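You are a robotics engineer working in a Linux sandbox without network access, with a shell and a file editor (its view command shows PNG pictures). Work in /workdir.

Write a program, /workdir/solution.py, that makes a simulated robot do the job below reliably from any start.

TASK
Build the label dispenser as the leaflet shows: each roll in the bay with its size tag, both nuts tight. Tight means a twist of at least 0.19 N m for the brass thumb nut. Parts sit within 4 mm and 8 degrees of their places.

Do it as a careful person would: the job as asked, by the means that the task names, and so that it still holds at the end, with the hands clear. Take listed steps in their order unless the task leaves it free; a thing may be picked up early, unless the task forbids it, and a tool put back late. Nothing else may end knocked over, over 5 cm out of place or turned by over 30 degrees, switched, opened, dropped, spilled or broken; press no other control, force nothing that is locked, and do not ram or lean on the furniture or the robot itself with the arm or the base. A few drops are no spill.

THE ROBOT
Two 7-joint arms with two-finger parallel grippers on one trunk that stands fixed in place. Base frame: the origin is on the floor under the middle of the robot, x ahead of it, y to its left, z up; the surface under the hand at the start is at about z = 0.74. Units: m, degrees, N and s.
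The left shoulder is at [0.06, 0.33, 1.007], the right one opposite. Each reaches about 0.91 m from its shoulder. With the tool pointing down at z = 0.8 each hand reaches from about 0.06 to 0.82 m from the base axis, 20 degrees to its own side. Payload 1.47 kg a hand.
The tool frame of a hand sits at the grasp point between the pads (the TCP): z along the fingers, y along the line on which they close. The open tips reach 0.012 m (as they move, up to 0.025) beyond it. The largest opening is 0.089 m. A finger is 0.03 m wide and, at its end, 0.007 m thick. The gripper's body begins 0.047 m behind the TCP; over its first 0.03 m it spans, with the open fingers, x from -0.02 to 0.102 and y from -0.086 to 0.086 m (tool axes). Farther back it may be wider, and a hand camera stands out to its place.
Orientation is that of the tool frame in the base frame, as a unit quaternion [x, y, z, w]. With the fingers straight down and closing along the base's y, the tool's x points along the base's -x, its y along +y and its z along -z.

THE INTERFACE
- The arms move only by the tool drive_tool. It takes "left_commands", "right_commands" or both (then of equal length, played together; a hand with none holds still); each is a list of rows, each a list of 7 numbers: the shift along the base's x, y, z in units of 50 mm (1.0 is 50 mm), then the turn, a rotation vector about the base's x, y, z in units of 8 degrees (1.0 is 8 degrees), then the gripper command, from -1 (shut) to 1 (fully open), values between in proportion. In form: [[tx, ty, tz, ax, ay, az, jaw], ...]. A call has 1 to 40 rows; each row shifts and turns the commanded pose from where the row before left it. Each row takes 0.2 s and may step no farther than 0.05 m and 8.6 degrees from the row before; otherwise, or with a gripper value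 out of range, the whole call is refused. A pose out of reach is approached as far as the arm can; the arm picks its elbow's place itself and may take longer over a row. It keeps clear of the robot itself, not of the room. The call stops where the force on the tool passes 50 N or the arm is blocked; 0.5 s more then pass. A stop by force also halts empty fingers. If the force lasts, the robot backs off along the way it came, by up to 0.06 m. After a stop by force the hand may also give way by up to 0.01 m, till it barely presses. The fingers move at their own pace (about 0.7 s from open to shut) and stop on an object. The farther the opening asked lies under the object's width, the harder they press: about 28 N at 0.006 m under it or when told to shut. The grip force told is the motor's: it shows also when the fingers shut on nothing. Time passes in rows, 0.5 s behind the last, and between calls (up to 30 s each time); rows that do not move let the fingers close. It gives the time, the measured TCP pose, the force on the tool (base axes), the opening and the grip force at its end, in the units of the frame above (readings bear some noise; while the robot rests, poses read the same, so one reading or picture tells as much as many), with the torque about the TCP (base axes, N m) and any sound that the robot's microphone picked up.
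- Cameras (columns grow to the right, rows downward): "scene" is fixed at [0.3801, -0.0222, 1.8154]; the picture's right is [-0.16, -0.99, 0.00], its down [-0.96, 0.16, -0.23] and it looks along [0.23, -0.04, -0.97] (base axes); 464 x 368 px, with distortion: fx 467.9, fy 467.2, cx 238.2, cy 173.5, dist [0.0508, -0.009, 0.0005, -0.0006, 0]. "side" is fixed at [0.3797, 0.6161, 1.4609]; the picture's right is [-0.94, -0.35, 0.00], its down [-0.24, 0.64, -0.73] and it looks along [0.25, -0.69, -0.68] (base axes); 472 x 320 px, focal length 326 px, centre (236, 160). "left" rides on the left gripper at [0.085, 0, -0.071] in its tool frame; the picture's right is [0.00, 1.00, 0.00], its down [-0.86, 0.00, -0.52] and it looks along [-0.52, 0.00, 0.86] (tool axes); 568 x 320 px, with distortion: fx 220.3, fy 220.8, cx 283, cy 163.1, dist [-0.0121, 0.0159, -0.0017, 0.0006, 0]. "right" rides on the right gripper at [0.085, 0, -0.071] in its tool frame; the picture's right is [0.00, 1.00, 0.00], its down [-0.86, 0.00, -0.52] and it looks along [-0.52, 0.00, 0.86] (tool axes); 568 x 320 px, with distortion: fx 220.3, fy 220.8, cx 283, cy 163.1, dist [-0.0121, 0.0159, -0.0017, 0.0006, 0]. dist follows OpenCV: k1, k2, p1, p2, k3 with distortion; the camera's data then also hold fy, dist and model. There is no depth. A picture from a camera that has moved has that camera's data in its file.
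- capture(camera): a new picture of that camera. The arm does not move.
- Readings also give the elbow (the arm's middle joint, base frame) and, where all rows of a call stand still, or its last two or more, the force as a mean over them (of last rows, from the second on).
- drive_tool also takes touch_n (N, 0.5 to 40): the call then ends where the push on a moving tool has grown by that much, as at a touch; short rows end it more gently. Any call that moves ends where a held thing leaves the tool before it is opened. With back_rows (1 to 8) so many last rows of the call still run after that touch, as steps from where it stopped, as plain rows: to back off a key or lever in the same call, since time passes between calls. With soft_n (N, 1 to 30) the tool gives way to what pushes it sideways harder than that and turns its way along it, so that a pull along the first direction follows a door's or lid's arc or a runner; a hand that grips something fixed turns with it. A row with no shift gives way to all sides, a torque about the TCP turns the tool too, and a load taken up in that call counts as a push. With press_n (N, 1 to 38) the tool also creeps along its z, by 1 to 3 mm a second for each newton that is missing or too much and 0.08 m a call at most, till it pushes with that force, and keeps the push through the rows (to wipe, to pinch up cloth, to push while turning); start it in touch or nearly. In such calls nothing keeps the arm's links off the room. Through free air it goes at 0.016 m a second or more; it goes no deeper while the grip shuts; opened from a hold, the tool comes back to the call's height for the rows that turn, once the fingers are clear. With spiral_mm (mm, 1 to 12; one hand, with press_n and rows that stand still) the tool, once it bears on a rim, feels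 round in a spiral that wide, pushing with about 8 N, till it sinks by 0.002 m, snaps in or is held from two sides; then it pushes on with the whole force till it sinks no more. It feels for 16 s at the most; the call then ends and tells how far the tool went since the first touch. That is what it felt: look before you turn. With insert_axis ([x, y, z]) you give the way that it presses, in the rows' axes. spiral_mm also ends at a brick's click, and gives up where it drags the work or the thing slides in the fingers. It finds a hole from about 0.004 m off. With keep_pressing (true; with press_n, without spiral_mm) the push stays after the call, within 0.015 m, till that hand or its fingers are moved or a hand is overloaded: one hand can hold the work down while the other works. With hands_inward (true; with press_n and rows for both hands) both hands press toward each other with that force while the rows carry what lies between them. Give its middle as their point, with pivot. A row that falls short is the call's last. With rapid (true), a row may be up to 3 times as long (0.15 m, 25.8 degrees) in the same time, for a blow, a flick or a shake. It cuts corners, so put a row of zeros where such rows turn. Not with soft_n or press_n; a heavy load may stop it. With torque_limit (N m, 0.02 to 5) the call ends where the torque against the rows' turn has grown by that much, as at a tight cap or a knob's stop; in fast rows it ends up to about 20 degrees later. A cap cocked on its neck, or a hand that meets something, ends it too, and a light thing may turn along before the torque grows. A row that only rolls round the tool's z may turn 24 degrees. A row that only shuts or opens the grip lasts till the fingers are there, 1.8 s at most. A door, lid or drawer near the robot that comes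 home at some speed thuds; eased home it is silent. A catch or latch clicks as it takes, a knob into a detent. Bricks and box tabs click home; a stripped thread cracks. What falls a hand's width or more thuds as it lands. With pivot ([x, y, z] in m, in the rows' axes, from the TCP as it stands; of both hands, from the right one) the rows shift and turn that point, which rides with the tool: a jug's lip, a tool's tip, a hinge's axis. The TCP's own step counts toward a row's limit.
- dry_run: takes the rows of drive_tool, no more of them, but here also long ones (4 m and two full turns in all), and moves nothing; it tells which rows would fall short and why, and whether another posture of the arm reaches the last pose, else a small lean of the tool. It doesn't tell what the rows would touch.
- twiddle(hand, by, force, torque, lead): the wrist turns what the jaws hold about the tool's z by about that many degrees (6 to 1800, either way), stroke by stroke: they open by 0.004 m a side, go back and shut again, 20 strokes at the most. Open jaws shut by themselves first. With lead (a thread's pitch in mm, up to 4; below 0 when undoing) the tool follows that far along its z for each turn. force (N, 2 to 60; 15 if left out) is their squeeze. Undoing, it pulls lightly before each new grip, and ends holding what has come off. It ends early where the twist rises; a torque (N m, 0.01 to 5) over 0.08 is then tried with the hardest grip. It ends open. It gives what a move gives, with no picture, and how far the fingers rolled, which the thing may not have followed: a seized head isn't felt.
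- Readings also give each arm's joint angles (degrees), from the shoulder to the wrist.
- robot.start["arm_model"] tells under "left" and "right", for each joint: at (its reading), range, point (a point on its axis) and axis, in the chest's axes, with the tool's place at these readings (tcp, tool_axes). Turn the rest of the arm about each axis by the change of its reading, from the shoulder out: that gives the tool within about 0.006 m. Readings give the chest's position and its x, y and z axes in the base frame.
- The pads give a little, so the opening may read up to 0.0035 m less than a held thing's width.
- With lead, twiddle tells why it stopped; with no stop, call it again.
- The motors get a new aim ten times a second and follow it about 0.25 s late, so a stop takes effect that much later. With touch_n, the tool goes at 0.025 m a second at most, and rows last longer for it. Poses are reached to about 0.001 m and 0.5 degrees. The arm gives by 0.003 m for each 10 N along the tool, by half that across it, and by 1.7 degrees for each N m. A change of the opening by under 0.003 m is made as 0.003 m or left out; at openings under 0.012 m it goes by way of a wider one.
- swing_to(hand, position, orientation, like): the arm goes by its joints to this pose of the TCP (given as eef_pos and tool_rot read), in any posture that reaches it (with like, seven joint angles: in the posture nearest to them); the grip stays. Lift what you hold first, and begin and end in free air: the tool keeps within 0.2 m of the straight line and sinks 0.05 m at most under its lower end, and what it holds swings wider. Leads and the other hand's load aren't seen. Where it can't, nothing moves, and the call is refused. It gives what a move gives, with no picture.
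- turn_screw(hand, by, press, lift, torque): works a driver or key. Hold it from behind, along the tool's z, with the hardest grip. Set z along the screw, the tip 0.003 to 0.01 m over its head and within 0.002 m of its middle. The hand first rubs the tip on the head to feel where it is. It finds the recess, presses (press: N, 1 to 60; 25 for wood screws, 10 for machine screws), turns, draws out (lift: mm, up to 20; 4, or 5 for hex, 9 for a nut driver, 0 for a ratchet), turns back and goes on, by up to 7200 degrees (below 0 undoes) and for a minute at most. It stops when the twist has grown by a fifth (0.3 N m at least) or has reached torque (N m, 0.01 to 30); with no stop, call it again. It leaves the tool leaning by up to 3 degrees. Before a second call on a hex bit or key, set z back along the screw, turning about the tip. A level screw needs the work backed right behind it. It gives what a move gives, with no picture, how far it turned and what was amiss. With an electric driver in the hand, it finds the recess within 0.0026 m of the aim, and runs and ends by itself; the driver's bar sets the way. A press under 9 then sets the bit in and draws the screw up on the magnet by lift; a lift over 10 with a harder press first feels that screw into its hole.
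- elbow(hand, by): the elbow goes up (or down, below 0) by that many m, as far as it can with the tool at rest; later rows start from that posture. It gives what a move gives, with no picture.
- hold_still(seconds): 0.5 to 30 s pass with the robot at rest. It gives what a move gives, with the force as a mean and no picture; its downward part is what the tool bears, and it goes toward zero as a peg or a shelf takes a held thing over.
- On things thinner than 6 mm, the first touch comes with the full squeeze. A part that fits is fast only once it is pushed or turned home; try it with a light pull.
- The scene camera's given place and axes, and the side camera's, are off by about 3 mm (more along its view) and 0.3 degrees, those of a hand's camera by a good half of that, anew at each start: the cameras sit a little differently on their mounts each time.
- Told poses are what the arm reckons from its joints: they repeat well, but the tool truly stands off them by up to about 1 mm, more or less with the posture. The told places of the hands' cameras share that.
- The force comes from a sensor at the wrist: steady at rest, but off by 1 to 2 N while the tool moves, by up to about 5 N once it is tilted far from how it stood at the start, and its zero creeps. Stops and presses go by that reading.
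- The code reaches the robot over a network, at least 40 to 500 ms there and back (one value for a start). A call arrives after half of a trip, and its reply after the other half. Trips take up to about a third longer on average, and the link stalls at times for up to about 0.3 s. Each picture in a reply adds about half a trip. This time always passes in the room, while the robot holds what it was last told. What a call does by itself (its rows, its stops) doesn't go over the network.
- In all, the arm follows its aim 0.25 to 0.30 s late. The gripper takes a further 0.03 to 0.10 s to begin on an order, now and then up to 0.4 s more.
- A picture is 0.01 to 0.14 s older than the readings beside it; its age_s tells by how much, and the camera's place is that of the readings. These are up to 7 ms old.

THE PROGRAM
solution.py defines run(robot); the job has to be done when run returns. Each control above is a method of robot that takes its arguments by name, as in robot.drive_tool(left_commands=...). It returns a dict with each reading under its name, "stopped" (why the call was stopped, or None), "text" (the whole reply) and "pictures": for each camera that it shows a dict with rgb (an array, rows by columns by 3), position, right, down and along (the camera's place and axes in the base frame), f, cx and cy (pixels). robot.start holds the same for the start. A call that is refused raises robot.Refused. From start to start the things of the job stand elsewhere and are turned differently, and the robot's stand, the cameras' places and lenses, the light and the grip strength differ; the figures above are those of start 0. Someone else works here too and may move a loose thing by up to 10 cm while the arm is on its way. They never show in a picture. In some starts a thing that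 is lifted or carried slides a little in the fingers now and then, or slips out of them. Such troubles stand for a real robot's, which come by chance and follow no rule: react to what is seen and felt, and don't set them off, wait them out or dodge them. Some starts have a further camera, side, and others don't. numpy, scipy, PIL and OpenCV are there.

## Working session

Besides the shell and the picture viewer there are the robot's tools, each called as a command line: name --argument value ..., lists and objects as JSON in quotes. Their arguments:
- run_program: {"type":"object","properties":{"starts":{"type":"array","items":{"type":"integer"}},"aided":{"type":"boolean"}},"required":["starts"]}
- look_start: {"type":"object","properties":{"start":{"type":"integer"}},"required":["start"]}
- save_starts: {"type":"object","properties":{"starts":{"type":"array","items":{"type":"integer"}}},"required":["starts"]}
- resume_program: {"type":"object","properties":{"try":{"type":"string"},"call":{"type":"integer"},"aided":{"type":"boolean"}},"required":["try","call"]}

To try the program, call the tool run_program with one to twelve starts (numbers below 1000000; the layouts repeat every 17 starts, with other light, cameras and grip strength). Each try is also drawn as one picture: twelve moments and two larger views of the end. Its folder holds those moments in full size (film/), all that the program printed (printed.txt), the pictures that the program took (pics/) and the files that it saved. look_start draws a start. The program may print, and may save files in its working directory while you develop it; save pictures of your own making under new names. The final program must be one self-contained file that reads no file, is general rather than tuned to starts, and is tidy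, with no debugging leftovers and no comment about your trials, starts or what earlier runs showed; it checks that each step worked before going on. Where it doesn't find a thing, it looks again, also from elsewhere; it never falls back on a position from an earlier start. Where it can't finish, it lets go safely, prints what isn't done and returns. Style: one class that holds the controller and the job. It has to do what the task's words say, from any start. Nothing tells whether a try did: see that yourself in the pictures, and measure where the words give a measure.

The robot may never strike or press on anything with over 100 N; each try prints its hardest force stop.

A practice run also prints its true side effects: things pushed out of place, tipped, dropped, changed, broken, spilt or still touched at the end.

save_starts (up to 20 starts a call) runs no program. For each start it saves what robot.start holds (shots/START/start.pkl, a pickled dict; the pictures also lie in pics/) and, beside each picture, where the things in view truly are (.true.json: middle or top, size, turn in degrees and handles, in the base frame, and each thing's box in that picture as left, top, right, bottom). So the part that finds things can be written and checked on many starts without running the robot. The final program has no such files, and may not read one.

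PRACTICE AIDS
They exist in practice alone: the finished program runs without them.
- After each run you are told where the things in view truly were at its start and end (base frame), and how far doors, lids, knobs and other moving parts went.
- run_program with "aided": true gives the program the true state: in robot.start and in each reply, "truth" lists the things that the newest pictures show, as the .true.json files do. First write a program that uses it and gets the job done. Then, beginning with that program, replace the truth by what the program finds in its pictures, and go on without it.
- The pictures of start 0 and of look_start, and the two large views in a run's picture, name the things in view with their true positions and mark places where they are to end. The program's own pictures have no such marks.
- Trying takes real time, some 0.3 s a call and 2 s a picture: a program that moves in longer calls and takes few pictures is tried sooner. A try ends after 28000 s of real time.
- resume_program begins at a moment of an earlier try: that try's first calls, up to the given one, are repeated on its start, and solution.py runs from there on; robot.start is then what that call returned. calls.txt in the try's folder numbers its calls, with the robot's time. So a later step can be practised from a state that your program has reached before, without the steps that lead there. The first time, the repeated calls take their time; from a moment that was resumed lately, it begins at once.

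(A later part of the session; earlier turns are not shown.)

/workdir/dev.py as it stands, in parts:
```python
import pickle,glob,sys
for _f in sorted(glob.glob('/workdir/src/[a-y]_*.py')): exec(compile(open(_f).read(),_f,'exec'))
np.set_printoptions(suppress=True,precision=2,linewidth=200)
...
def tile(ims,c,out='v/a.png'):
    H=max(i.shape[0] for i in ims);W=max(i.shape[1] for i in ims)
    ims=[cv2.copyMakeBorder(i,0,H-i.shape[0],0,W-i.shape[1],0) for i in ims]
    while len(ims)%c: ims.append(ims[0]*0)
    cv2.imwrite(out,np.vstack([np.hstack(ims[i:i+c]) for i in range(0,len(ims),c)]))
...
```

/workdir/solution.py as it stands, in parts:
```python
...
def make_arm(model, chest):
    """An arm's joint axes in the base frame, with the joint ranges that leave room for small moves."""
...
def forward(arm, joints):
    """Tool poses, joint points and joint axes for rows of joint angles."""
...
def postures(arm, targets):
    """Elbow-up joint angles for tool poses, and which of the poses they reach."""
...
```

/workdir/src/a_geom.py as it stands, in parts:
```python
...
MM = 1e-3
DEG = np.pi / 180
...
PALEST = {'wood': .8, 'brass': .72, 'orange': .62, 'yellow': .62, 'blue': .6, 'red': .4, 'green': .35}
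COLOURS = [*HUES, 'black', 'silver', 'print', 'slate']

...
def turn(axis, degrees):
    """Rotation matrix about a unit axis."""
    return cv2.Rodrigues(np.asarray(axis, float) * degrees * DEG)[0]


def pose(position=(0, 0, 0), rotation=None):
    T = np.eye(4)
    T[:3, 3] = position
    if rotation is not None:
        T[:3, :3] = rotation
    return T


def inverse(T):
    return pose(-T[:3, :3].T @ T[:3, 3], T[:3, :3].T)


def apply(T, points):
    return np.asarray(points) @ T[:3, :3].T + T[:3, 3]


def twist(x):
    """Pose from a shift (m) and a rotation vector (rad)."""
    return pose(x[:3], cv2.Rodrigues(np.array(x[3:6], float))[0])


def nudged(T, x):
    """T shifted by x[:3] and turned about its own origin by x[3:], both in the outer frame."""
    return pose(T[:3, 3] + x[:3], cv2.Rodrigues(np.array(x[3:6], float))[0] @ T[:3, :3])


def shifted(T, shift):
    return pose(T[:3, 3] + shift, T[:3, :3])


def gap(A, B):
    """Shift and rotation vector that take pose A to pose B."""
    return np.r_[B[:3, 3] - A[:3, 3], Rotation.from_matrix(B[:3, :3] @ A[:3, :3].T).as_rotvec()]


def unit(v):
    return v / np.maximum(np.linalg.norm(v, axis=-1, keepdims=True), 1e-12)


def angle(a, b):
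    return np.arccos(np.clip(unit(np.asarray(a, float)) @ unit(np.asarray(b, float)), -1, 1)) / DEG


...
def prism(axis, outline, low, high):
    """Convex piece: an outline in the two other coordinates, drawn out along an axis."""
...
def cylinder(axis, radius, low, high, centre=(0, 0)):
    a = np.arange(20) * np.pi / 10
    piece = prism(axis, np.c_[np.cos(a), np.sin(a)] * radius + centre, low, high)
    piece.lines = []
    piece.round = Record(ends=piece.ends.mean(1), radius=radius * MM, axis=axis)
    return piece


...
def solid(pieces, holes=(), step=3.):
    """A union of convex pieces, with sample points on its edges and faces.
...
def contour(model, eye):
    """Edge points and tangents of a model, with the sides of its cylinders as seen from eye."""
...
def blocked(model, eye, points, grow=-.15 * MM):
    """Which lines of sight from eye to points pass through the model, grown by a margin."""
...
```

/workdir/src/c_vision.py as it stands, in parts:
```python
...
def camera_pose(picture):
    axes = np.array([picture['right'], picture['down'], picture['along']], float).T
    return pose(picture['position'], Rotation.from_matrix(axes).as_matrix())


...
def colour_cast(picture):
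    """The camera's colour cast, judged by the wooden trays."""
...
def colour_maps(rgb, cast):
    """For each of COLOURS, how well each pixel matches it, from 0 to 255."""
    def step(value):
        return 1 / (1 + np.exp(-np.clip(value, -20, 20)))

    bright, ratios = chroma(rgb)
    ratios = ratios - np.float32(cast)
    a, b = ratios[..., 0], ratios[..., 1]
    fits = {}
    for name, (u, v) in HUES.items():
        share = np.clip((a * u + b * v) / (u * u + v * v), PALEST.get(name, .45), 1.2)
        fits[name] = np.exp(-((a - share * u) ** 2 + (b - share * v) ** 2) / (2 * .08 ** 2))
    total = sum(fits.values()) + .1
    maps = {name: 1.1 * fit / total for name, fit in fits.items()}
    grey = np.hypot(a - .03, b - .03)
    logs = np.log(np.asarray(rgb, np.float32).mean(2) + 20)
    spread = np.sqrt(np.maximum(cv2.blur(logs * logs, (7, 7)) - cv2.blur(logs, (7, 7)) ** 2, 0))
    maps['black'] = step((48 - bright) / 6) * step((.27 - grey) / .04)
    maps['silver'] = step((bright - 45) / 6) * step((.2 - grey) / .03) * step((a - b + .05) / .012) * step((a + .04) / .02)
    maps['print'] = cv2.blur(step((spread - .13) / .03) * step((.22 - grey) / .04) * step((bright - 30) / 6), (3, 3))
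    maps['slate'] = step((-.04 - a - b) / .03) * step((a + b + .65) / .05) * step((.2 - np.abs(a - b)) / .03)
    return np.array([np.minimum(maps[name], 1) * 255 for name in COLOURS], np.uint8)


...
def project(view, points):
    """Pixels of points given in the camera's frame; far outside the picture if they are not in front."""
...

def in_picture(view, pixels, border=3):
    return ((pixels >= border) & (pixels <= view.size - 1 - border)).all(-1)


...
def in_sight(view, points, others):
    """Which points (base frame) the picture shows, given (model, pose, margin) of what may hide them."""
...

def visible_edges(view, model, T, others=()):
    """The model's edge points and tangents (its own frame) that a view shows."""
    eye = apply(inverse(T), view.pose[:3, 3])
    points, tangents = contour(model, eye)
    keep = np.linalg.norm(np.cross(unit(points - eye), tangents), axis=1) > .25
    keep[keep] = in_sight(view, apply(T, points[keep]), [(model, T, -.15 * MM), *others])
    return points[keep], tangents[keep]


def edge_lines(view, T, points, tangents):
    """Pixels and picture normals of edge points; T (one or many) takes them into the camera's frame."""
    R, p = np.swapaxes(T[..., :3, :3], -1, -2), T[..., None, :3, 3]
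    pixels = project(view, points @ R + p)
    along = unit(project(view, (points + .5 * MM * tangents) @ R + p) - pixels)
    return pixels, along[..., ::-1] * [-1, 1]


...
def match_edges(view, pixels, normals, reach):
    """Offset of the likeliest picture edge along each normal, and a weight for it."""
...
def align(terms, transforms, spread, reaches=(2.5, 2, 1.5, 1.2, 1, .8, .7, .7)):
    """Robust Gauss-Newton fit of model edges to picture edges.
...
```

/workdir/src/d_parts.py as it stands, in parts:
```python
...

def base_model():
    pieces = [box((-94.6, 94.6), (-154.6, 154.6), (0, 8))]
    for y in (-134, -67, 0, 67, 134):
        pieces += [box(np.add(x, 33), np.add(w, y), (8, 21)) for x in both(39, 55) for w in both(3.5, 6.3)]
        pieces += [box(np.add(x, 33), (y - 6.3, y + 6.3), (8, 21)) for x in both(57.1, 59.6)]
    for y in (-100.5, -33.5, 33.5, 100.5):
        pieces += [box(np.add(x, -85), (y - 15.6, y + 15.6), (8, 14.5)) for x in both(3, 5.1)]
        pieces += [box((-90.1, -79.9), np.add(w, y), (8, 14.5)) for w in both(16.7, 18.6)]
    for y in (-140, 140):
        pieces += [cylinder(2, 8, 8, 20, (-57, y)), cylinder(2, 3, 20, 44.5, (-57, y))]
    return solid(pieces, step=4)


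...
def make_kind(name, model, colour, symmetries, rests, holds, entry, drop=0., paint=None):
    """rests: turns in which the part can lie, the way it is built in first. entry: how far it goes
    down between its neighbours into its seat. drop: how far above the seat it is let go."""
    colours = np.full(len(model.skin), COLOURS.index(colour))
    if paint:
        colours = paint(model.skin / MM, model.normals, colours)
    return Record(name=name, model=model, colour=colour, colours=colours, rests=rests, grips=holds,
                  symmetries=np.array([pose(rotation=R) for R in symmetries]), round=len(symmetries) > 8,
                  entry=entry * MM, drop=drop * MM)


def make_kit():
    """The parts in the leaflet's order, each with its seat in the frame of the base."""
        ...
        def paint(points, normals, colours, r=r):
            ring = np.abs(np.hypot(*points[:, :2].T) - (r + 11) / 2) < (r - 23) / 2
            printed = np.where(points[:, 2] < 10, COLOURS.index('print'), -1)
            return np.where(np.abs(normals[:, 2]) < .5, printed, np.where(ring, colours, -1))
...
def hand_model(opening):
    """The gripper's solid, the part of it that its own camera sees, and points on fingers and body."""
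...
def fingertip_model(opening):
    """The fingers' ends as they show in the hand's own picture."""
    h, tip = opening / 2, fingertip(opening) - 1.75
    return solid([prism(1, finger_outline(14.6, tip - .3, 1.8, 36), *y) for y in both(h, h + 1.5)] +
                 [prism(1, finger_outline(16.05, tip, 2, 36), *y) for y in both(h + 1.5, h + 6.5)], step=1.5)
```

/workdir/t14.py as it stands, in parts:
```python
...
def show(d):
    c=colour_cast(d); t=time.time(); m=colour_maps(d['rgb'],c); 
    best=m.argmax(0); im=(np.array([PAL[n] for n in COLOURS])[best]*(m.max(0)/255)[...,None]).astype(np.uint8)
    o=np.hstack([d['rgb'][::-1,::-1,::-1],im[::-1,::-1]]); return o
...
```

View /workdir/v/a.png

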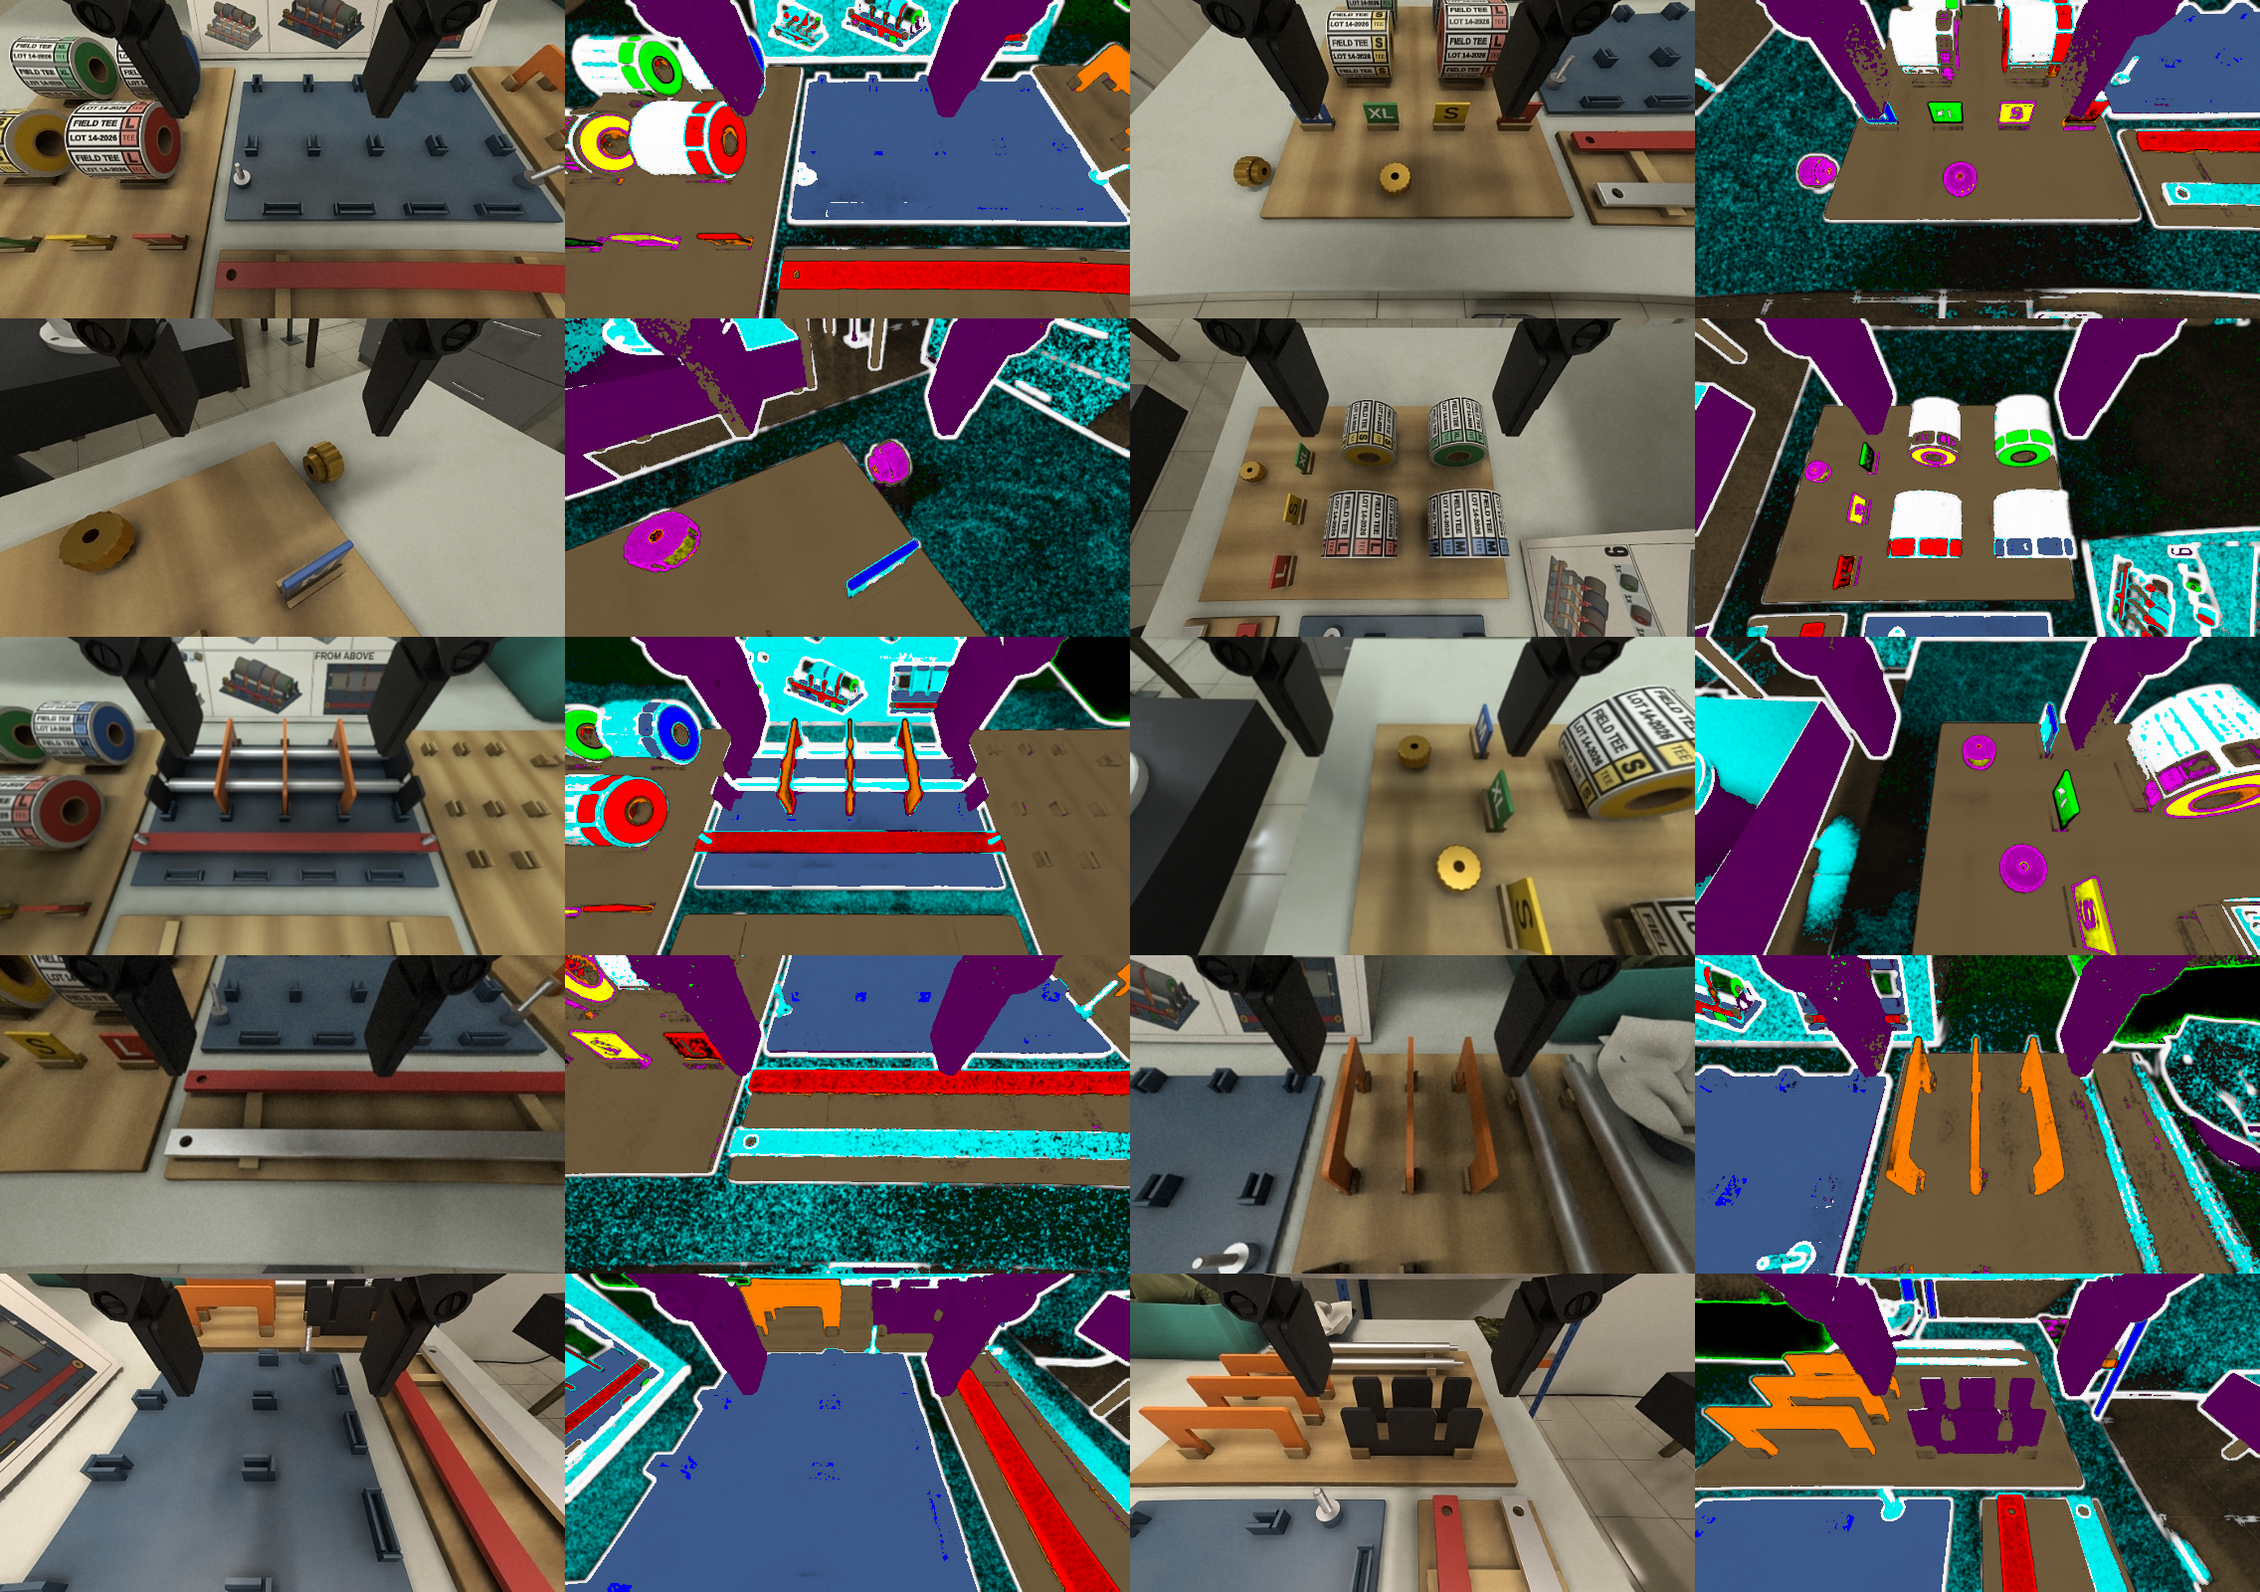

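```bash
cd /workdir && python - <<'E'
s=open('src/c_vision.py').read()
s=s.replace("""        fits[name] = np.exp(-((a - share * u) ** 2 + (b - share * v) ** 2) / (2 * .08 ** 2))
""","""        width = .05 + .055 * (u * u + v * v) ** .5
        fits[name] = np.exp(-((a - share * u) ** 2 + (b - share * v) ** 2) / (2 * width ** 2))
""")
s=s.replace("    maps['slate'] =","    maps['tint'] = cv2.dilate(step((grey - .22) / .03), np.ones((3, 3)))\n    maps['slate'] =")
s=s.replace("""def in_picture(""",'''def sight_lines(view, pixels):
    """Directions (base frame) in which pixels look."""
    lens = np.array([[view.focal[0], 0, view.centre[0]], [0, view.focal[1], view.centre[1]], [0, 0, 1]])
    flat = cv2.undistortPoints(pixels.reshape(-1, 1, 2).astype(np.float64), lens, view.dist)[:, 0]
    return unit(np.c_[flat, np.ones(len(flat))]) @ view.pose[:3, :3].T


def in_picture(''')
s=s.replace('''def visible_edges(view, model, T, others=()):
    """The model's edge points and tangents (its own frame) that a view shows."""
    eye = apply(inverse(T), view.pose[:3, 3])
    points, tangents = contour(model, eye)
''','''def visible_edges(view, model, T, others=(), every=1):
    """The model's edge points and tangents (its own frame) that a view shows."""
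    eye = apply(inverse(T), view.pose[:3, 3])
    points, tangents = (a[::every] for a in contour(model, eye))
''')
open('src/c_vision.py','w').write(s)
s=open('src/a_geom.py').read()
s=s.replace("'print', 'slate']","'print', 'tint', 'slate']")
open('src/a_geom.py','w').write(s)
s=open('src/d_parts.py').read()
s=s.replace("printed = np.where(points[:, 2] < 10, COLOURS.index('print'), -1)","printed = np.select([points[:, 2] < 10, points[:, 2] > 15], [COLOURS.index('print'), COLOURS.index('tint')], -1)")
s=s.replace('''    return Record(name=name, model=model, colour=colour, colours=colours, rests=rests, grips=holds,
''','''    chosen = np.random.default_rng(0).permutation(np.flatnonzero(colours >= 0))[:400]
    probes = Record(points=model.skin[chosen], normals=model.normals[chosen], colours=colours[chosen])
    return Record(name=name, model=model, colour=COLOURS.index(colour), probes=probes, rests=rests, grips=holds,
''')
s=s.replace('''def base_model():
''','''def make_base():
''').replace("    return solid(pieces, step=4)\n","""    return make_kind('base', solid(pieces, step=4), 'slate', [np.eye(3)], [np.eye(3)], [], entry=0)
""")
open('src/d_parts.py','w').write(s)
E
cat > src/e_search.py <<'E'


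# ---------------------------------------------------------------- finding parts

def open_pixels(view, known):
    """A map, at a third of the picture's size, of where no known thing covers the view."""
    grid = np.stack(np.meshgrid(*(np.arange(1, n + 2, 3) for n in view.size)), -1)
    eye = view.pose[:3, 3]
    far = eye + 2 * sight_lines(view, grid)
    free = np.ones(len(far), bool)
    for model, T, grow in list(known) + view.blockers:
        back = inverse(T)
        free &= ~blocked(model, apply(back, eye), apply(back, far), grow)
    return free.reshape(grid.shape[:2])


def colour_score(kind, views, masks, poses, count=70):
    """For many poses at once, how far the pictures have the part's colours where it would show."""
    points, normals = (a[:count].astype(np.float32) for a in (kind.probes.points, kind.probes.normals))
    score = np.zeros(len(poses))
    for view, free in zip(views, masks):
        C = (inverse(view.pose) @ poses).astype(np.float32)
        near = in_picture(view, project(view, C[:, :3, 3]), -kind.model.radius / .15 * view.focal[0])
        R = np.swapaxes(C[near, :3, :3], 1, 2)
        placed = points @ R + C[near, None, :3, 3]
        facing = np.maximum(-(normals @ R * unit(placed)).sum(-1), 0)
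        pixels = project(view, placed)
        u, v = np.moveaxis(np.clip(pixels + .5, 0, view.size - 1).astype(int), -1, 0)
        match = view.colours[kind.probes.colours[:count], v, u] / 127.5 - 1
        score[near] += (facing * match * free[v // 3, u // 3] * in_picture(view, pixels, 0)).sum(1)
    return score


def scattered(poses, spread, count, rng, frame=np.eye(3)):
    """Random poses round each of the given ones; spread is in m and rad along the frame's axes."""
    noise = (rng.normal(size=(len(poses), count, 6)) * spread).reshape(-1, 2, 3) @ frame.T
    noise[::count] = 0
    result = np.repeat(poses, count, 0)
    result[:, :3, 3] += noise[:, 0]
    result[:, :3, :3] = Rotation.from_rotvec(noise[:, 1]).as_matrix() @ result[:, :3, :3]
    return result


def resting_poses(kind, views, masks, levels, rng, count=9000):
    """Random ways for a part to lie on the given levels, each in line with a pixel of its colour."""
    eyes, rays = [], []
    for view, free in zip(views, masks):
        v, u = np.nonzero(view.colours[kind.colour] > 160)
        pixels = rng.permutation(np.c_[u, v][free[v // 3, u // 3]])[:1500]
        if len(pixels):
            rays.append(sight_lines(view, pixels))
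            eyes.append(np.tile(view.pose[:3, 3], (len(pixels), 1)))
    if not rays:
        return np.zeros((0, 4, 4))
    pick = rng.integers(sum(map(len, rays)), size=count)
    eyes, rays = np.vstack(eyes)[pick], np.vstack(rays)[pick]
    rests = np.array(kind.rests + kind.rests[:1])
    which = rng.integers(len(rests), size=count)
    poses = np.tile(np.eye(4), (count, 1, 1))
    poses[:, :3, :3] = Rotation.from_rotvec(rng.uniform(0, 2 * np.pi, (count, 1)) * Z).as_matrix() @ rests[which]
    poses[:, 2, 3] = rng.choice(levels, count) - (kind.model.corners @ rests[:, 2].T).min(0)[which]
    own = kind.probes.points[kind.probes.colours == kind.colour]
    spots = (poses[:, :3, :3] @ rng.choice(own, count)[..., None])[..., 0]
    distance = (poses[:, 2, 3] + spots[:, 2] - eyes[:, 2]) / np.minimum(rays[:, 2], -.05)
    poses[:, :2, 3] = (eyes + distance[:, None] * rays - spots)[:, :2]
    return poses


def outline_gap(kind, A, B):
    """How far (m) the part's ends are apart in two poses, its symmetries aside."""
    error = gap(A, nearest_twin(kind, B, A))
    return np.linalg.norm(error[:3]) + np.linalg.norm(error[3:]) * kind.model.radius


def nearest_twin(kind, T, other):
    """Of the poses that look the same as T, the one that is turned most like the other."""
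    twins = T @ kind.symmetries
    twin = twins[np.einsum('nij,ij->n', twins[:, :3, :3], other[:3, :3]).argmax()]
    if kind.round:
        R = twin[:3, :3].T @ other[:3, :3]
        twin = twin @ pose(rotation=turn(Z, np.arctan2(R[1, 0] - R[0, 1], R[0, 0] + R[1, 1]) / DEG))
    return twin


def best_poses(kind, views, masks, poses, spread, rng, count, frame=np.eye(3)):
    """Distinct poses among the given ones that fit the colours best, each improved by random steps."""
    def distinct(poses, scores, count, apart):
        kept = []
        ends = np.abs(poses[:, :3, :3]) @ kind.model.corners.max(0)
        marks = np.c_[poses[:, :3, 3], ends, poses[:, :3, 2] * kind.model.radius * (len(kind.symmetries) == 24)]
        while len(kept) < count and len(scores) and scores.max() > -np.inf:
            kept.append(scores.argmax())
            scores[np.linalg.norm(marks - marks[kept[-1]], axis=1) < apart] = -np.inf
        return poses[kept]

    size = kind.model.radius
    poses = distinct(poses, colour_score(kind, views, masks, poses, 50), 4 * count, .25 * min(size, .06))
    if not len(poses):
        return poses
    for scale, probes in ((1, 70), (.7, 70), (.5, 70), (.35, 150), (.25, 150), (.15, 150)):
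        trials = scattered(poses, np.multiply(spread, scale), 40, rng, frame)
        scores = colour_score(kind, views, masks, trials, probes).reshape(len(poses), -1)
        poses = trials.reshape(len(poses), -1, 4, 4)[np.arange(len(poses)), scores.argmax(1)]
        if scale < .6:
            poses = distinct(poses, scores.max(1), count, .15 * min(size, .04))
    return poses


def judge(kind, views, T, known):
    """How well a pose agrees with the pictures: shares of edges and of colours found, and points in view."""
    edges, colours, own = [], [], []
    probes = kind.probes
    for view in views:
        C = inverse(view.pose) @ T
        points, tangents = visible_edges(view, kind.model, T, known)
        if len(points) > 8:
            offset, weight = match_edges(view, *edge_lines(view, C, points, tangents), 1.)
            edges.append(np.minimum(weight / .3, 1) * np.exp(-.5 * (offset / .9) ** 2))
            seen = (unit(inverse(C)[:3, 3] - probes.points) * probes.normals).sum(1) > .2
            seen[seen] = in_sight(view, apply(T, probes.points[seen]), known)
            u, v = (project(view, apply(C, probes.points[seen])) + .5).astype(int).T
            colours.append(view.colours[probes.colours[seen], v, u] / 255)
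            own.append(probes.colours[seen] == kind.colour)
    if not edges:
        return Record(pose=T, edges=0., colour=0., seen=0., views=0, quality=0.)
    views, edges, colours, own = len(edges), *map(np.concatenate, (edges, colours, own))
    colour = min((colours.sum() + 2) / (len(colours) + 4), (colours[own].sum() + 2) / (own.sum() + 4))
    return Record(pose=T, edges=edges.mean(), colour=colour, seen=len(edges) / len(kind.model.points), views=views,
                  quality=edges.mean() * colour)


def refine(kind, views, T, known, spread, frame=np.eye(3), reaches=((3, 2.5, 2, 1.5), (1.2, 1, .8, .7))):
    """Fits a pose to the pictures' edges and judges it."""
    for stage in reaches:
        terms = [(view, *visible_edges(view, kind.model, T, known)) for view in views]
        terms = [term for term in terms if len(term[1]) > 8]
        backs = [inverse(view.pose) for view, _, _ in terms]

        def moved(x, start=T):
            return nudged(start, np.r_[frame @ x[:3], frame @ x[3:]])

        T = moved(align(terms, lambda x: backs @ moved(x) if terms else [], spread, stage)[0])
    return judge(kind, views, T, known)


def anchor(view, base, known):
    """Takes the arm's small error of place out of a view, by where the base shows in it."""
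    points, tangents = visible_edges(view, base.kind.model, base.pose, known, 2)
    if len(points) > 60:
        x = align([(view, points, tangents)], lambda x: [inverse(nudged(view.pose, x)) @ base.pose],
                  [.4 * MM] * 3 + [.08 * DEG] * 3, (1.5, 1.2, 1, .8))[0]
        view.pose = nudged(view.pose, x)
E
cat > src/f_ground.py <<'E'


# ---------------------------------------------------------------- height maps (1 mm cells, base frame)

MAP_CORNER, MAP_SIZE = np.array([0, -850]), np.array([1100, 1700])


def cells(points):
    """Row and column of the map under points."""
    index = np.clip((points[..., :2] * 1000 - MAP_CORNER).astype(np.int32), 0, MAP_SIZE - 1)
    return index[..., 0], index[..., 1]


def stamp(ground, model, T):
    """Raises a height map to the top of a model."""
    for piece in model.pieces:
        i, j = cells(apply(T, piece.ends.reshape(-1, 3)))
        x, y = (np.arange(k.min(), k.max() + 1) + corner + .5 for k, corner in zip((i, j), MAP_CORNER))
        normals = piece.planes[:, :3] @ T[:3, :3].T
        room = piece.planes[:, 3] + normals @ T[:3, 3] - (x[:, None, None] * normals[:, 0] + y[:, None] * normals[:, 1]) * MM
        up = normals[:, 2] > -1e-6
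        levels = room / np.where(up, np.maximum(normals[:, 2], 1e-6), normals[:, 2])
        top, bottom = levels[..., up].min(2), levels[..., ~up].max(2)
        window = ground[i.min():i.max() + 1, j.min():j.max() + 1]
        window[:] = np.where(top >= bottom, np.maximum(window, top), window)


def widened(ground, margin):
    """A height map with everything on it grown sideways by a margin (mm)."""
    shape = cv2.MORPH_ELLIPSE if margin < 8 else cv2.MORPH_RECT
    return cv2.dilate(ground, cv2.getStructuringElement(shape, (2 * margin + 1,) * 2))


def headroom(ground, poses, points):
    """For each pose, the least height of its points above a height map."""
    result = np.zeros(len(poses))
    for first in range(0, len(poses), 200):
        some = poses[first:first + 200].astype(np.float32)
        placed = points.astype(np.float32) @ np.swapaxes(some[:, :3, :3], 1, 2) + some[:, None, :3, 3]
        result[first:first + 200] = (placed[..., 2] - ground[cells(placed)]).min(1)
    return result


HAND_BALLS = np.array([[0, 28, -5, 30], [0, -28, -5, 30], [0, 45, -55, 45], [0, -45, -55, 45], [85, 0, -72, 34],
                       [0, 0, -110, 62], [0, 0, -180, 55], [0, 0, -250, 65]]) * MM


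def arm_balls(arm, joints, load=()):
    """Spheres (x, y, z, radius) that cover an arm, its hand and the points (tool frame) of its load."""
    tools, points, _ = forward(arm, joints)
    balls = np.vstack([HAND_BALLS] + [np.r_[p, 20 * MM] for p in load])
    centres = [balls[:, :3] @ np.swapaxes(tools[:, :3, :3], 1, 2) + tools[:, None, :3, 3]]
    for a, b in ((0, 3), (3, 5)):
        centres.append(points[:, a, None] + np.linspace(0, 1, 5)[:, None] * (points[:, b] - points[:, a])[:, None])
    radii = np.r_[balls[:, 3], np.full(10, .085)]
    return np.concatenate([np.concatenate(centres, 1), np.tile(radii[:, None], (len(joints), 1, 1))], 2)


def ball_gap(some, others):
    """For each row of spheres, its least distance from one set of spheres."""
    distance = np.linalg.norm(some[:, :, None, :3] - others[:, :3], axis=3)
    return (distance - some[:, :, None, 3] - others[:, 3]).min((1, 2))
E
cat > src/g_motion.py <<'E'


# ---------------------------------------------------------------- the controller and the job

HANDS = ('left', 'right')
OTHER = dict(zip(HANDS, HANDS[::-1]))
WIDEST = 89
LINK = solid([cylinder(2, 75, -40, 380)], step=100)


def downward(yaw, pitch=0.):
    """Tool orientation: fingers down, camera towards the robot; then pitched away from the camera and yawed."""
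    return turn(Z, yaw) @ turn(Y, -pitch) @ np.diag([-1., 1, -1])


class Setback(Exception):
    """A step did not go as planned; it can be tried again."""


class Assembler:
    """Drives the robot, keeps track of where the parts are and builds the dispenser."""

    def __init__(self, robot):
        self.robot = robot
        self.state = dict(robot.start)
        self.rng = np.random.default_rng(0)
        chest = pose(self.state['chest position'], Rotation.from_matrix(np.array(self.state['chest axes']).T).as_matrix())
        self.arms = {hand: make_arm(self.state['arm_model'][hand], chest) for hand in HANDS}
        self.jaw = {hand: WIDEST for hand in HANDS}
        self.held = dict.fromkeys(HANDS)
        self.cast = {}
        self.mount = {camera: np.eye(4) for camera in (*HANDS, 'scene')}
        self.lens = {hand: inverse(self.tool(hand)) @ camera_pose(self.state['pictures'][hand]) for hand in HANDS}
        self.table = .74
        self.base = Record(kind=make_base(), pose=None)
        self.parts = make_kit()
        for part in self.parts:
            part.pose, part.hold, part.done = None, None, False
        self.boards = np.zeros(MAP_SIZE, np.float32)
        self.maps = {}

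    # ------------------------------------------------------------ readings

    def note(self, reply):
        self.state.update(reply)
        for hand, part in self.held.items():
            if part:
                part.pose = self.tool(hand) @ part.hold
        return reply

    def tool(self, hand):
        return pose(self.state[hand + '_eef_pos'], Rotation.from_quat(self.state[hand + '_tool_rot']).as_matrix())

    def joints(self, hand):
        return np.array(self.state[hand + '_joint angles'])

    def opening(self, hand):
        return min(self.state[hand + '_opening'] / MM, WIDEST)

    def hand(self, hand):
        return hand_model(int(round(self.opening(hand))))

    # ------------------------------------------------------------ what stands in the way

    def lying(self, but=()):
        """The parts that are known to be on the table or in the dispenser."""
        return [p for p in self.parts if p.pose is not None and p.hold is None and not any(p is q for q in but)]

    def shapes(self, but=()):
        return [(p.kind.model, p.pose, .5 * MM) for p in self.lying(but)]

    def ground(self, margin, but=(), wary=False):
        """Height map, grown by a margin (mm). A wary one also allows for holders and for things beside the kit."""
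        parts = self.lying(but) + [self.base] * (self.base.pose is not None)
        key = (wary, b''.join(p.pose.tobytes() for p in parts), self.boards.sum())
        if key not in self.maps:
            ground = self.boards + np.float32(self.table)
            if wary:
                ground[:] = self.table + .11
                if parts:
                    i, j = cells(np.vstack([apply(p.pose, p.kind.model.corners) for p in parts]))
                    ground[:i.max() + 30, max(j.min() - 70, 0):j.max() + 70] = self.table + .025
            for part in parts:
                stamp(ground, part.kind.model, part.pose)
            if self.base.pose is not None:
                stamp(ground, LEAFLET, self.base.pose)
            self.maps = dict(list(self.maps.items())[-3:])
            self.maps[key] = {0: ground}
        levels = self.maps[key]
        if margin not in levels:
            levels[margin] = widened(levels[0], margin)
        return levels[margin]

    def load(self, hand, step):
        """Points (tool frame) on what a hand holds."""
        part = self.held[hand]
        if not part:
            return np.zeros((0, 3))
        points = apply(part.hold, np.vstack([part.kind.model.points, part.kind.model.skin]))
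        return points[np.unique(np.round(points / step), axis=0, return_index=True)[1]]

    def in_free_air(self, hand, tools):
        """Which tool poses keep the hand and its load well above everything."""
        model = self.hand(hand)
        points = np.vstack([model.fingers[::4], model.body, self.load(hand, 12 * MM)])
        return headroom(self.ground(16, wary=True), tools, points) > 12 * MM

    def arm_gap(self, hand, joints):
        """For rows of joint angles, how far the arm is from the other one."""
        other = OTHER[hand]
        return ball_gap(arm_balls(self.arms[hand], joints, self.load(hand, .03)),
                        arm_balls(self.arms[other], self.joints(other)[None], self.load(other, .03))[0])

    # ------------------------------------------------------------ moving

    def drive(self, hand, target=None, opening=None, step=.03, wait=1, **guard):
        """A straight move and a change of the opening (mm). Tells why it stopped early, if it did."""
        if opening is not None:
            self.jaw[hand] = opening
        jaw = float(np.clip(2 * self.jaw[hand] / WIDEST - 1, -1, 1))
        rows = [[0.] * 6 + [jaw]] * wait
        if target is not None:
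            error = gap(self.tool(hand), target)
            count = int(np.clip(max(np.linalg.norm(error[:3]) / step, np.linalg.norm(error[3:]) / (6 * DEG)) + 1, 1, 40 - wait))
            rows = [[*map(float, error / count / np.repeat([.05, 8 * DEG], 3)), jaw]] * count + rows
        return self.note(self.robot.drive_tool(**{hand + '_commands': rows}, **guard))['stopped']

    def glide(self, hand, target, exact=False, **how):
        """A straight move through free air."""
        for _ in range(3):
            stopped = self.drive(hand, target, **how)
            if stopped:
                raise Setback(stopped)
            if np.linalg.norm(gap(self.tool(hand), target)[:3]) < (.45 * MM if exact else 3 * MM):
                return
        if np.linalg.norm(gap(self.tool(hand), target)[:3]) > 3 * MM:
            raise Setback('the arm falls short')

    def swing(self, hand, target, joints):
        """A move by the joints, in legs short enough to stay on the path that was checked."""
        start = self.joints(hand)
        legs = int(np.abs(joints - start)[:6].max() / 60) + 1
        path = np.linspace(start, joints, legs + 1)[1:]
        for T, like in zip([*forward(self.arms[hand], path)[0][:-1], target], path):
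            try:
                reply = self.robot.swing_to(hand=hand, position=T[:3, 3].tolist(), like=like.tolist(),
                                            orientation=Rotation.from_matrix(T[:3, :3]).as_quat().tolist())
            except self.robot.Refused as reason:
                raise Setback(str(reason)) from None
            if self.note(reply)['stopped']:
                raise Setback(reply['stopped'])

    def route(self, hand, target):
        """The shortest way to a pose of the form: straight up, a swing above everything, straight down."""
        arm, lifts = self.arms[hand], np.array([0, .025, .05, .08, .12, .16, .2])
        ends = []
        for T in (self.tool(hand), target):
            poses = np.array([shifted(T, lift * Z) for lift in lifts])
            joints, reached = postures(arm, poses)
            ends.append(Record(poses=poses, joints=joints, good=reached))
        up, down = ends
        up.joints[0], up.good[0] = self.joints(hand), True
        for end in ends:
            end.good = end.good & self.in_free_air(hand, end.poses)
        for i, j in sorted(product(np.flatnonzero(up.good), np.flatnonzero(down.good)), key=lambda k: sum(k) + bool(k[0]) + bool(k[1])):
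            path = np.linspace(up.joints[i], down.joints[j], int(np.abs(down.joints[j] - up.joints[i]).max() / 2.5) + 2)
            if self.in_free_air(hand, forward(arm, path)[0]).all():
                room = self.arm_gap(hand, np.vstack([up.joints[:i + 1], path, down.joints[:j + 1]]))
                return Record(up=up.poses[i] if i else None, over=down.poses[j], joints=down.joints[j], down=j > 0,
                              crowded=room.min() < min(.02, room[0] - .005))
        raise Setback('no free way for the %s hand' % hand)

    def travel(self, hand, target, down=True):
        """Takes a hand to a pose, or without down to the free air above it; the other arm makes way."""
        way = self.route(hand, target)
        if way.crowded and not self.held[OTHER[hand]] and not self.parked(OTHER[hand]):
            self.park(OTHER[hand], yielding=True)
            way = self.route(hand, target)
        if way.crowded:
            raise Setback('the arms are in each other\'s way')
        self.follow(hand, way)
        if way.down and down:
            self.glide(hand, target)

    def follow(self, hand, way):
        if way.up is not None:
            self.glide(hand, way.up)
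        self.swing(hand, way.over, way.joints)

    def parking(self, hand):
        side = np.sign(self.arms[hand].points[0, 1])
        return pose([.36, .54 * side, self.table + .25], downward(120 * side))

    def parked(self, hand):
        return np.linalg.norm(gap(self.tool(hand), self.parking(hand))[:3]) < .01

    def park(self, hand, yielding=False):
        """Takes a hand aside. If it would brush the other arm, it first backs straight away from it."""
        if self.parked(hand):
            return
        if not yielding:
            return self.travel(hand, self.parking(hand))
        way = self.route(hand, self.parking(hand))
        if way.crowded:
            away = unit((self.tool(hand) - self.tool(OTHER[hand]))[:3, 3] * [1, 1, 0])
            self.glide(hand, shifted(self.tool(hand), .08 * away + .04 * Z))
            way = self.route(hand, self.parking(hand))
        if way.crowded:
            raise Setback('the arms are in each other\'s way')
        self.follow(hand, way)
E
cat >> src/d_parts.py <<'E'


# The leaflet leans back behind the base.
LEAFLET = solid([prism(1, [(115, 0), (380, 0), (380, 300)], -190, 210)], step=200)
E
cat > src/h_look.py <<'E'

    # ------------------------------------------------------------ looking

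    def look(self, camera):
        """A new picture, with the robot's own parts noted as things that hide others."""
        picture = self.robot.capture(camera=camera)['pictures'][camera]
        if camera not in self.cast:
            self.cast[camera] = colour_cast(picture)
        view = make_view(picture, self.cast[camera])
        view.camera, view.pose = camera, view.told @ self.mount[camera]
        for hand in HANDS:
            own = hand == camera
            view.blockers.append((self.hand(hand).seen if own else self.hand(hand).whole, self.tool(hand), (1 if own else 2) * MM))
            points = forward(self.arms[hand], self.joints(hand)[None])[1][0]
            for a, b in () if own else ((0, 3), (3, 5)):
                R = Rotation.align_vectors([points[b] - points[a]], [Z])[0].as_matrix()
                view.blockers.append((LINK, pose(points[a], R), 0))
        view.tool = self.tool(camera) if camera in HANDS else None
        return view

    def viewpoints(self, hand, points, distance, hiding=(), earlier=(), facing=None):
        """Tool poses, the best first, from which a hand's camera sees points well.

        earlier: places that they were seen from; facing: a line to look along, if possible."""
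        centre = points.mean(0)
        aim = self.lens[hand][:3, :3] @ unit(np.array([0, -.15, 1]))
        tools = np.array([pose(centre - R @ (self.lens[hand][:3, 3] + distance * far * aim), R)
                          for R in (downward(yaw, pitch) for yaw in range(0, 360, 20) for pitch in (-25, -5, 15, 35))
                          for far in (1, 1.3, 1.7)])
        joints, good = postures(self.arms[hand], tools)
        good[good] = self.in_free_air(hand, tools[good])
        if self.held[OTHER[hand]]:
            good[good] = self.arm_gap(hand, joints[good]) > .04
        tools, joints = tools[good], joints[good]
        eyes = (tools @ self.lens[hand])[:, :3, 3]
        lines = unit(eyes - centre)
        cost = np.linalg.norm(eyes - centre, axis=1) / distance * .7 + np.abs(joints - self.joints(hand)).sum(1) / 900
        for eye in earlier:
            cost += 6 * np.maximum(lines @ unit(eye - centre) - .6, 0)
        if facing is not None:
            cost += 2 * (1 - np.abs(lines @ facing))
        near = [(m, inverse(T), grow) for m, T, grow in hiding if np.linalg.norm(T[:3, 3] - centre) < m.radius + .25]
        order = cost.argsort()[:40]
        for k in order:
            hidden = np.zeros(len(points), bool)
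            for model, back, grow in near + [(self.hand(hand).seen, inverse(tools[k]), 2 * MM)]:
                hidden |= blocked(model, apply(back, eyes[k]), apply(back, points), grow)
            local = apply(inverse(tools[k] @ self.lens[hand]), points)
            hidden |= (np.abs(local[:, :2]) > local[:, 2:] * [1.2, .68]).any(1)
            cost[k] += 3 * hidden.mean()
        return tools[sorted(order, key=lambda k: cost[k])]

    def look_at(self, hand, points, distance, **wishes):
        """Moves a hand to see points and takes a picture."""
        if not self.held[hand] and self.jaw[hand] < WIDEST and self.in_free_air(hand, self.tool(hand)[None])[0]:
            self.drive(hand, opening=WIDEST)
        for T in self.viewpoints(hand, points, distance, **wishes)[:6]:
            try:
                self.travel(hand, T)
            except Setback:
                self.check_hands()
                continue
            return self.look(hand)
        raise Setback('the %s hand finds no place to look from' % hand)

    def check_hands(self):
        pass

    def nearer_hand(self, position):
        return min(HANDS, key=lambda hand: np.linalg.norm(position - self.arms[hand].points[0]))

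    def find_base(self):
        """Finds the base in the scene picture, then places it and the hands' cameras exactly."""
        kind = self.base.kind
        for hand in HANDS:
            self.park(hand)
        scene = self.look('scene')
        masks = [open_pixels(scene, [])]
        spread = np.array([8 * MM, 8 * MM, 0, 0, 0, 3 * DEG])
        guesses = best_poses(kind, [scene], masks, resting_poses(kind, [scene], masks, [self.table], self.rng), spread, self.rng, 2)
        fit = max((refine(kind, [scene], T, [], spread + 1e-6) for T in guesses), key=lambda fit: fit.quality)
        if fit.colour < .5:
            raise Setback('the base is not in the scene picture')
        self.base.pose = fit.pose if fit.pose[0, 0] > 0 else fit.pose @ pose(rotation=turn(Z, 180))
        corners = apply(self.base.pose, np.array(list(product((-.08, 0, .08), (-.14, 0, .14), (.01,)))))
        views = []
        for hand in HANDS[::-1]:
            for _ in range(3):
                views.append(self.look_at(hand, corners, .24, earlier=[v.pose[:3, 3] for v in views if v.camera == hand]))
        self.calibrate(views, scene)
        return views

    def calibrate(self, views, scene):
        """Fits the base's pose and the cameras' seats to the pictures of the base and of the fingers."""
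        kind, fingers = self.base.kind, fingertip_model(self.opening('left'))
        own = {}
        for hand in HANDS:
            view = next(v for v in views if v.camera == hand)
            eye = apply(inverse(view.tool), view.told[:3, 3])
            keep = fingers.points[:, 2] > fingers.corners[:, 2].max() - 27 * MM
            keep &= ~blocked(fingers, eye, 2 * fingers.points - eye, -.25 * MM)
            own[hand] = (view, fingers.points[keep], fingers.tangents[keep])
            seat = inverse(view.told) @ view.tool
            x = align([own[hand]], lambda x: [inverse(twist(x)) @ seat], [2 * MM] * 3 + [.17 * DEG] * 3,
                      (7, 6, 5, 4, 3, 3, 2, 2, 1.5, 1, 1, .7))[0]
            self.mount[hand] = twist(x)
        for view in views:
            view.pose = view.told @ self.mount[view.camera]

        spread = np.array([4 * MM, 4 * MM, 3 * MM, 1e-6, 1e-6, 1.5 * DEG])
        masks = [open_pixels(view, []) for view in views]
        T = best_poses(kind, views, masks, self.base.pose[None], spread, self.rng, 1)[0]
        fit = max((refine(kind, views, T @ pose(rotation=turn(Z, a)), [], spread, reaches=((5, 4, 3, 3), (2, 1.5, 1.2)))
                   for a in (0, 180)), key=lambda fit: fit.edges)
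        if fit.edges < .35:
            raise Setback('the base does not show clearly')

        terms = [(view, *visible_edges(view, kind.model, fit.pose, [], 2)) for view in views] + list(own.values())

        def seats(x):
            return {hand: self.mount[hand] @ twist(x[6 * k + 6:6 * k + 12]) for k, hand in enumerate(HANDS)}

        def transforms(x):
            mount, base = seats(x), nudged(fit.pose, x[:6])
            cameras = [nudged(v.told @ mount[v.camera], d) for v, d in zip(views, x[18:].reshape(-1, 6))]
            return ([inverse(camera) @ base for camera in cameras] +
                    [inverse(v.told @ mount[hand]) @ v.tool for hand, (v, _, _) in own.items()])

        x = align(terms, transforms, np.r_[spread, ([1.5 * MM] * 3 + [.17 * DEG] * 3) * 2,
                                          ([.3 * MM] * 3 + [.035 * DEG] * 3) * len(views)])[0]
        self.mount.update(seats(x))
        self.base.pose = nudged(fit.pose, x[:6])
        self.table = self.base.pose[2, 3]
        for view in views:
            view.pose = view.told @ self.mount[view.camera]
        seen = refine(kind, [scene], self.base.pose, [], [4 * MM, 4 * MM, 2 * MM, 1e-6, 1e-6, .3 * DEG]).pose
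        self.mount['scene'] = inverse(scene.told) @ self.base.pose @ inverse(seen) @ scene.told

    def scan(self, areas, distance, rounds=2, views=()):
        """Pictures of areas (centre, half sizes) of the table, each from several sides."""
        new = []
        for centre, half in areas:
            points = centre + np.array(list(product((-1, 0, 1), (-1, 0, 1), (0,)))) * [*half, 0]
            hand = self.nearer_hand(centre)
            earlier = [v.pose[:3, 3] for v in views if angle(v.pose[:3, 2], centre - v.pose[:3, 3]) < 25]
            for _ in range(rounds):
                try:
                    new.append(self.look_at(hand, points, distance, earlier=earlier))
                    earlier.append(new[-1].pose[:3, 3])
                except Setback:
                    break
        return new

    def table_areas(self):
        """The table round the base, in pieces that fit into one picture."""
        spots = [(x, y) for y in (-.3, .31) for x in (-.15, .03)] + [(-.17, 0)]
        return [(apply(self.base.pose, [x, y, .02]), (.1, .13)) for x, y in spots]
E
cat > src/x_job.py <<'E'


def run(robot):
    Assembler(robot).work()
E
cat > src/z_dev.py <<'E'


# ---- dev only
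import pickle as _pk, time as _tm
_shots=[]; _log=open('log.txt','w')
def LOG(*a): print('%6.1f'%_tm.process_time(),*a,file=_log,flush=True)
np.set_printoptions(suppress=True,precision=2,linewidth=200)
_mv=make_view
def make_view(picture,cast=(0,0)):
    v=_mv(picture,cast); v.picture=picture; return v
_look=Assembler.look
def _look2(self,camera):
    v=_look(self,camera); v.index=len(_shots)
    _shots.append(dict(v.picture,cam=camera,cast=self.cast[camera],name='',mount=self.mount[camera],tools={h:self.tool(h) for h in HANDS},joints={h:self.joints(h) for h in HANDS},openings={h:self.opening(h) for h in HANDS}))
    return v
Assembler.look=_look2
def run(robot):
    a=Assembler(robot)
    try:
        a.find_base(); LOG('base',a.base.pose[:3,3]*1000,gap(np.eye(4),a.base.pose)[3:]/DEG,[gap(np.eye(4),a.mount[h])*1000 for h in a.mount])
        print('base',a.base.pose[:3,3]*1000,gap(np.eye(4),a.base.pose)[5]/DEG)
        a.scan(a.table_areas(),.24); 
        for h in HANDS: a.park(h)
        a.look('scene'); LOG('done')
    finally:
        _pk.dump(_shots,open('shots.pkl','wb')); _pk.dump(dict(base=a.base.pose,mount=a.mount),open('state.pkl','wb'))
E
cat > build.sh <<'E'
#!/bin/bash
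cd /workdir; if [ "$1" = final ]; then cat src/[a-y]_*.py > solution.py; else cat src/[a-z]_*.py > solution.py; fi; python -m py_compile solution.py && wc -l solution.py
E
chmod +x build.sh; ./build.sh
python - <<'E'
s=open('/workdir/dev.py').read()
s=s.replace("for _f in sorted(glob.glob('/workdir/src/[a-y]_*.py')): exec(compile(open(_f).read(),_f,'exec'))","open('/tmp/all.py','w').write(''.join(open(_f).read() for _f in sorted(glob.glob('/workdir/src/[a-y]_*.py')))); exec(compile(open('/tmp/all.py').read(),'/tmp/all.py','exec'))")
open('/workdir/dev.py','w').write(s)
E
```

```text
1175 solution.py
```

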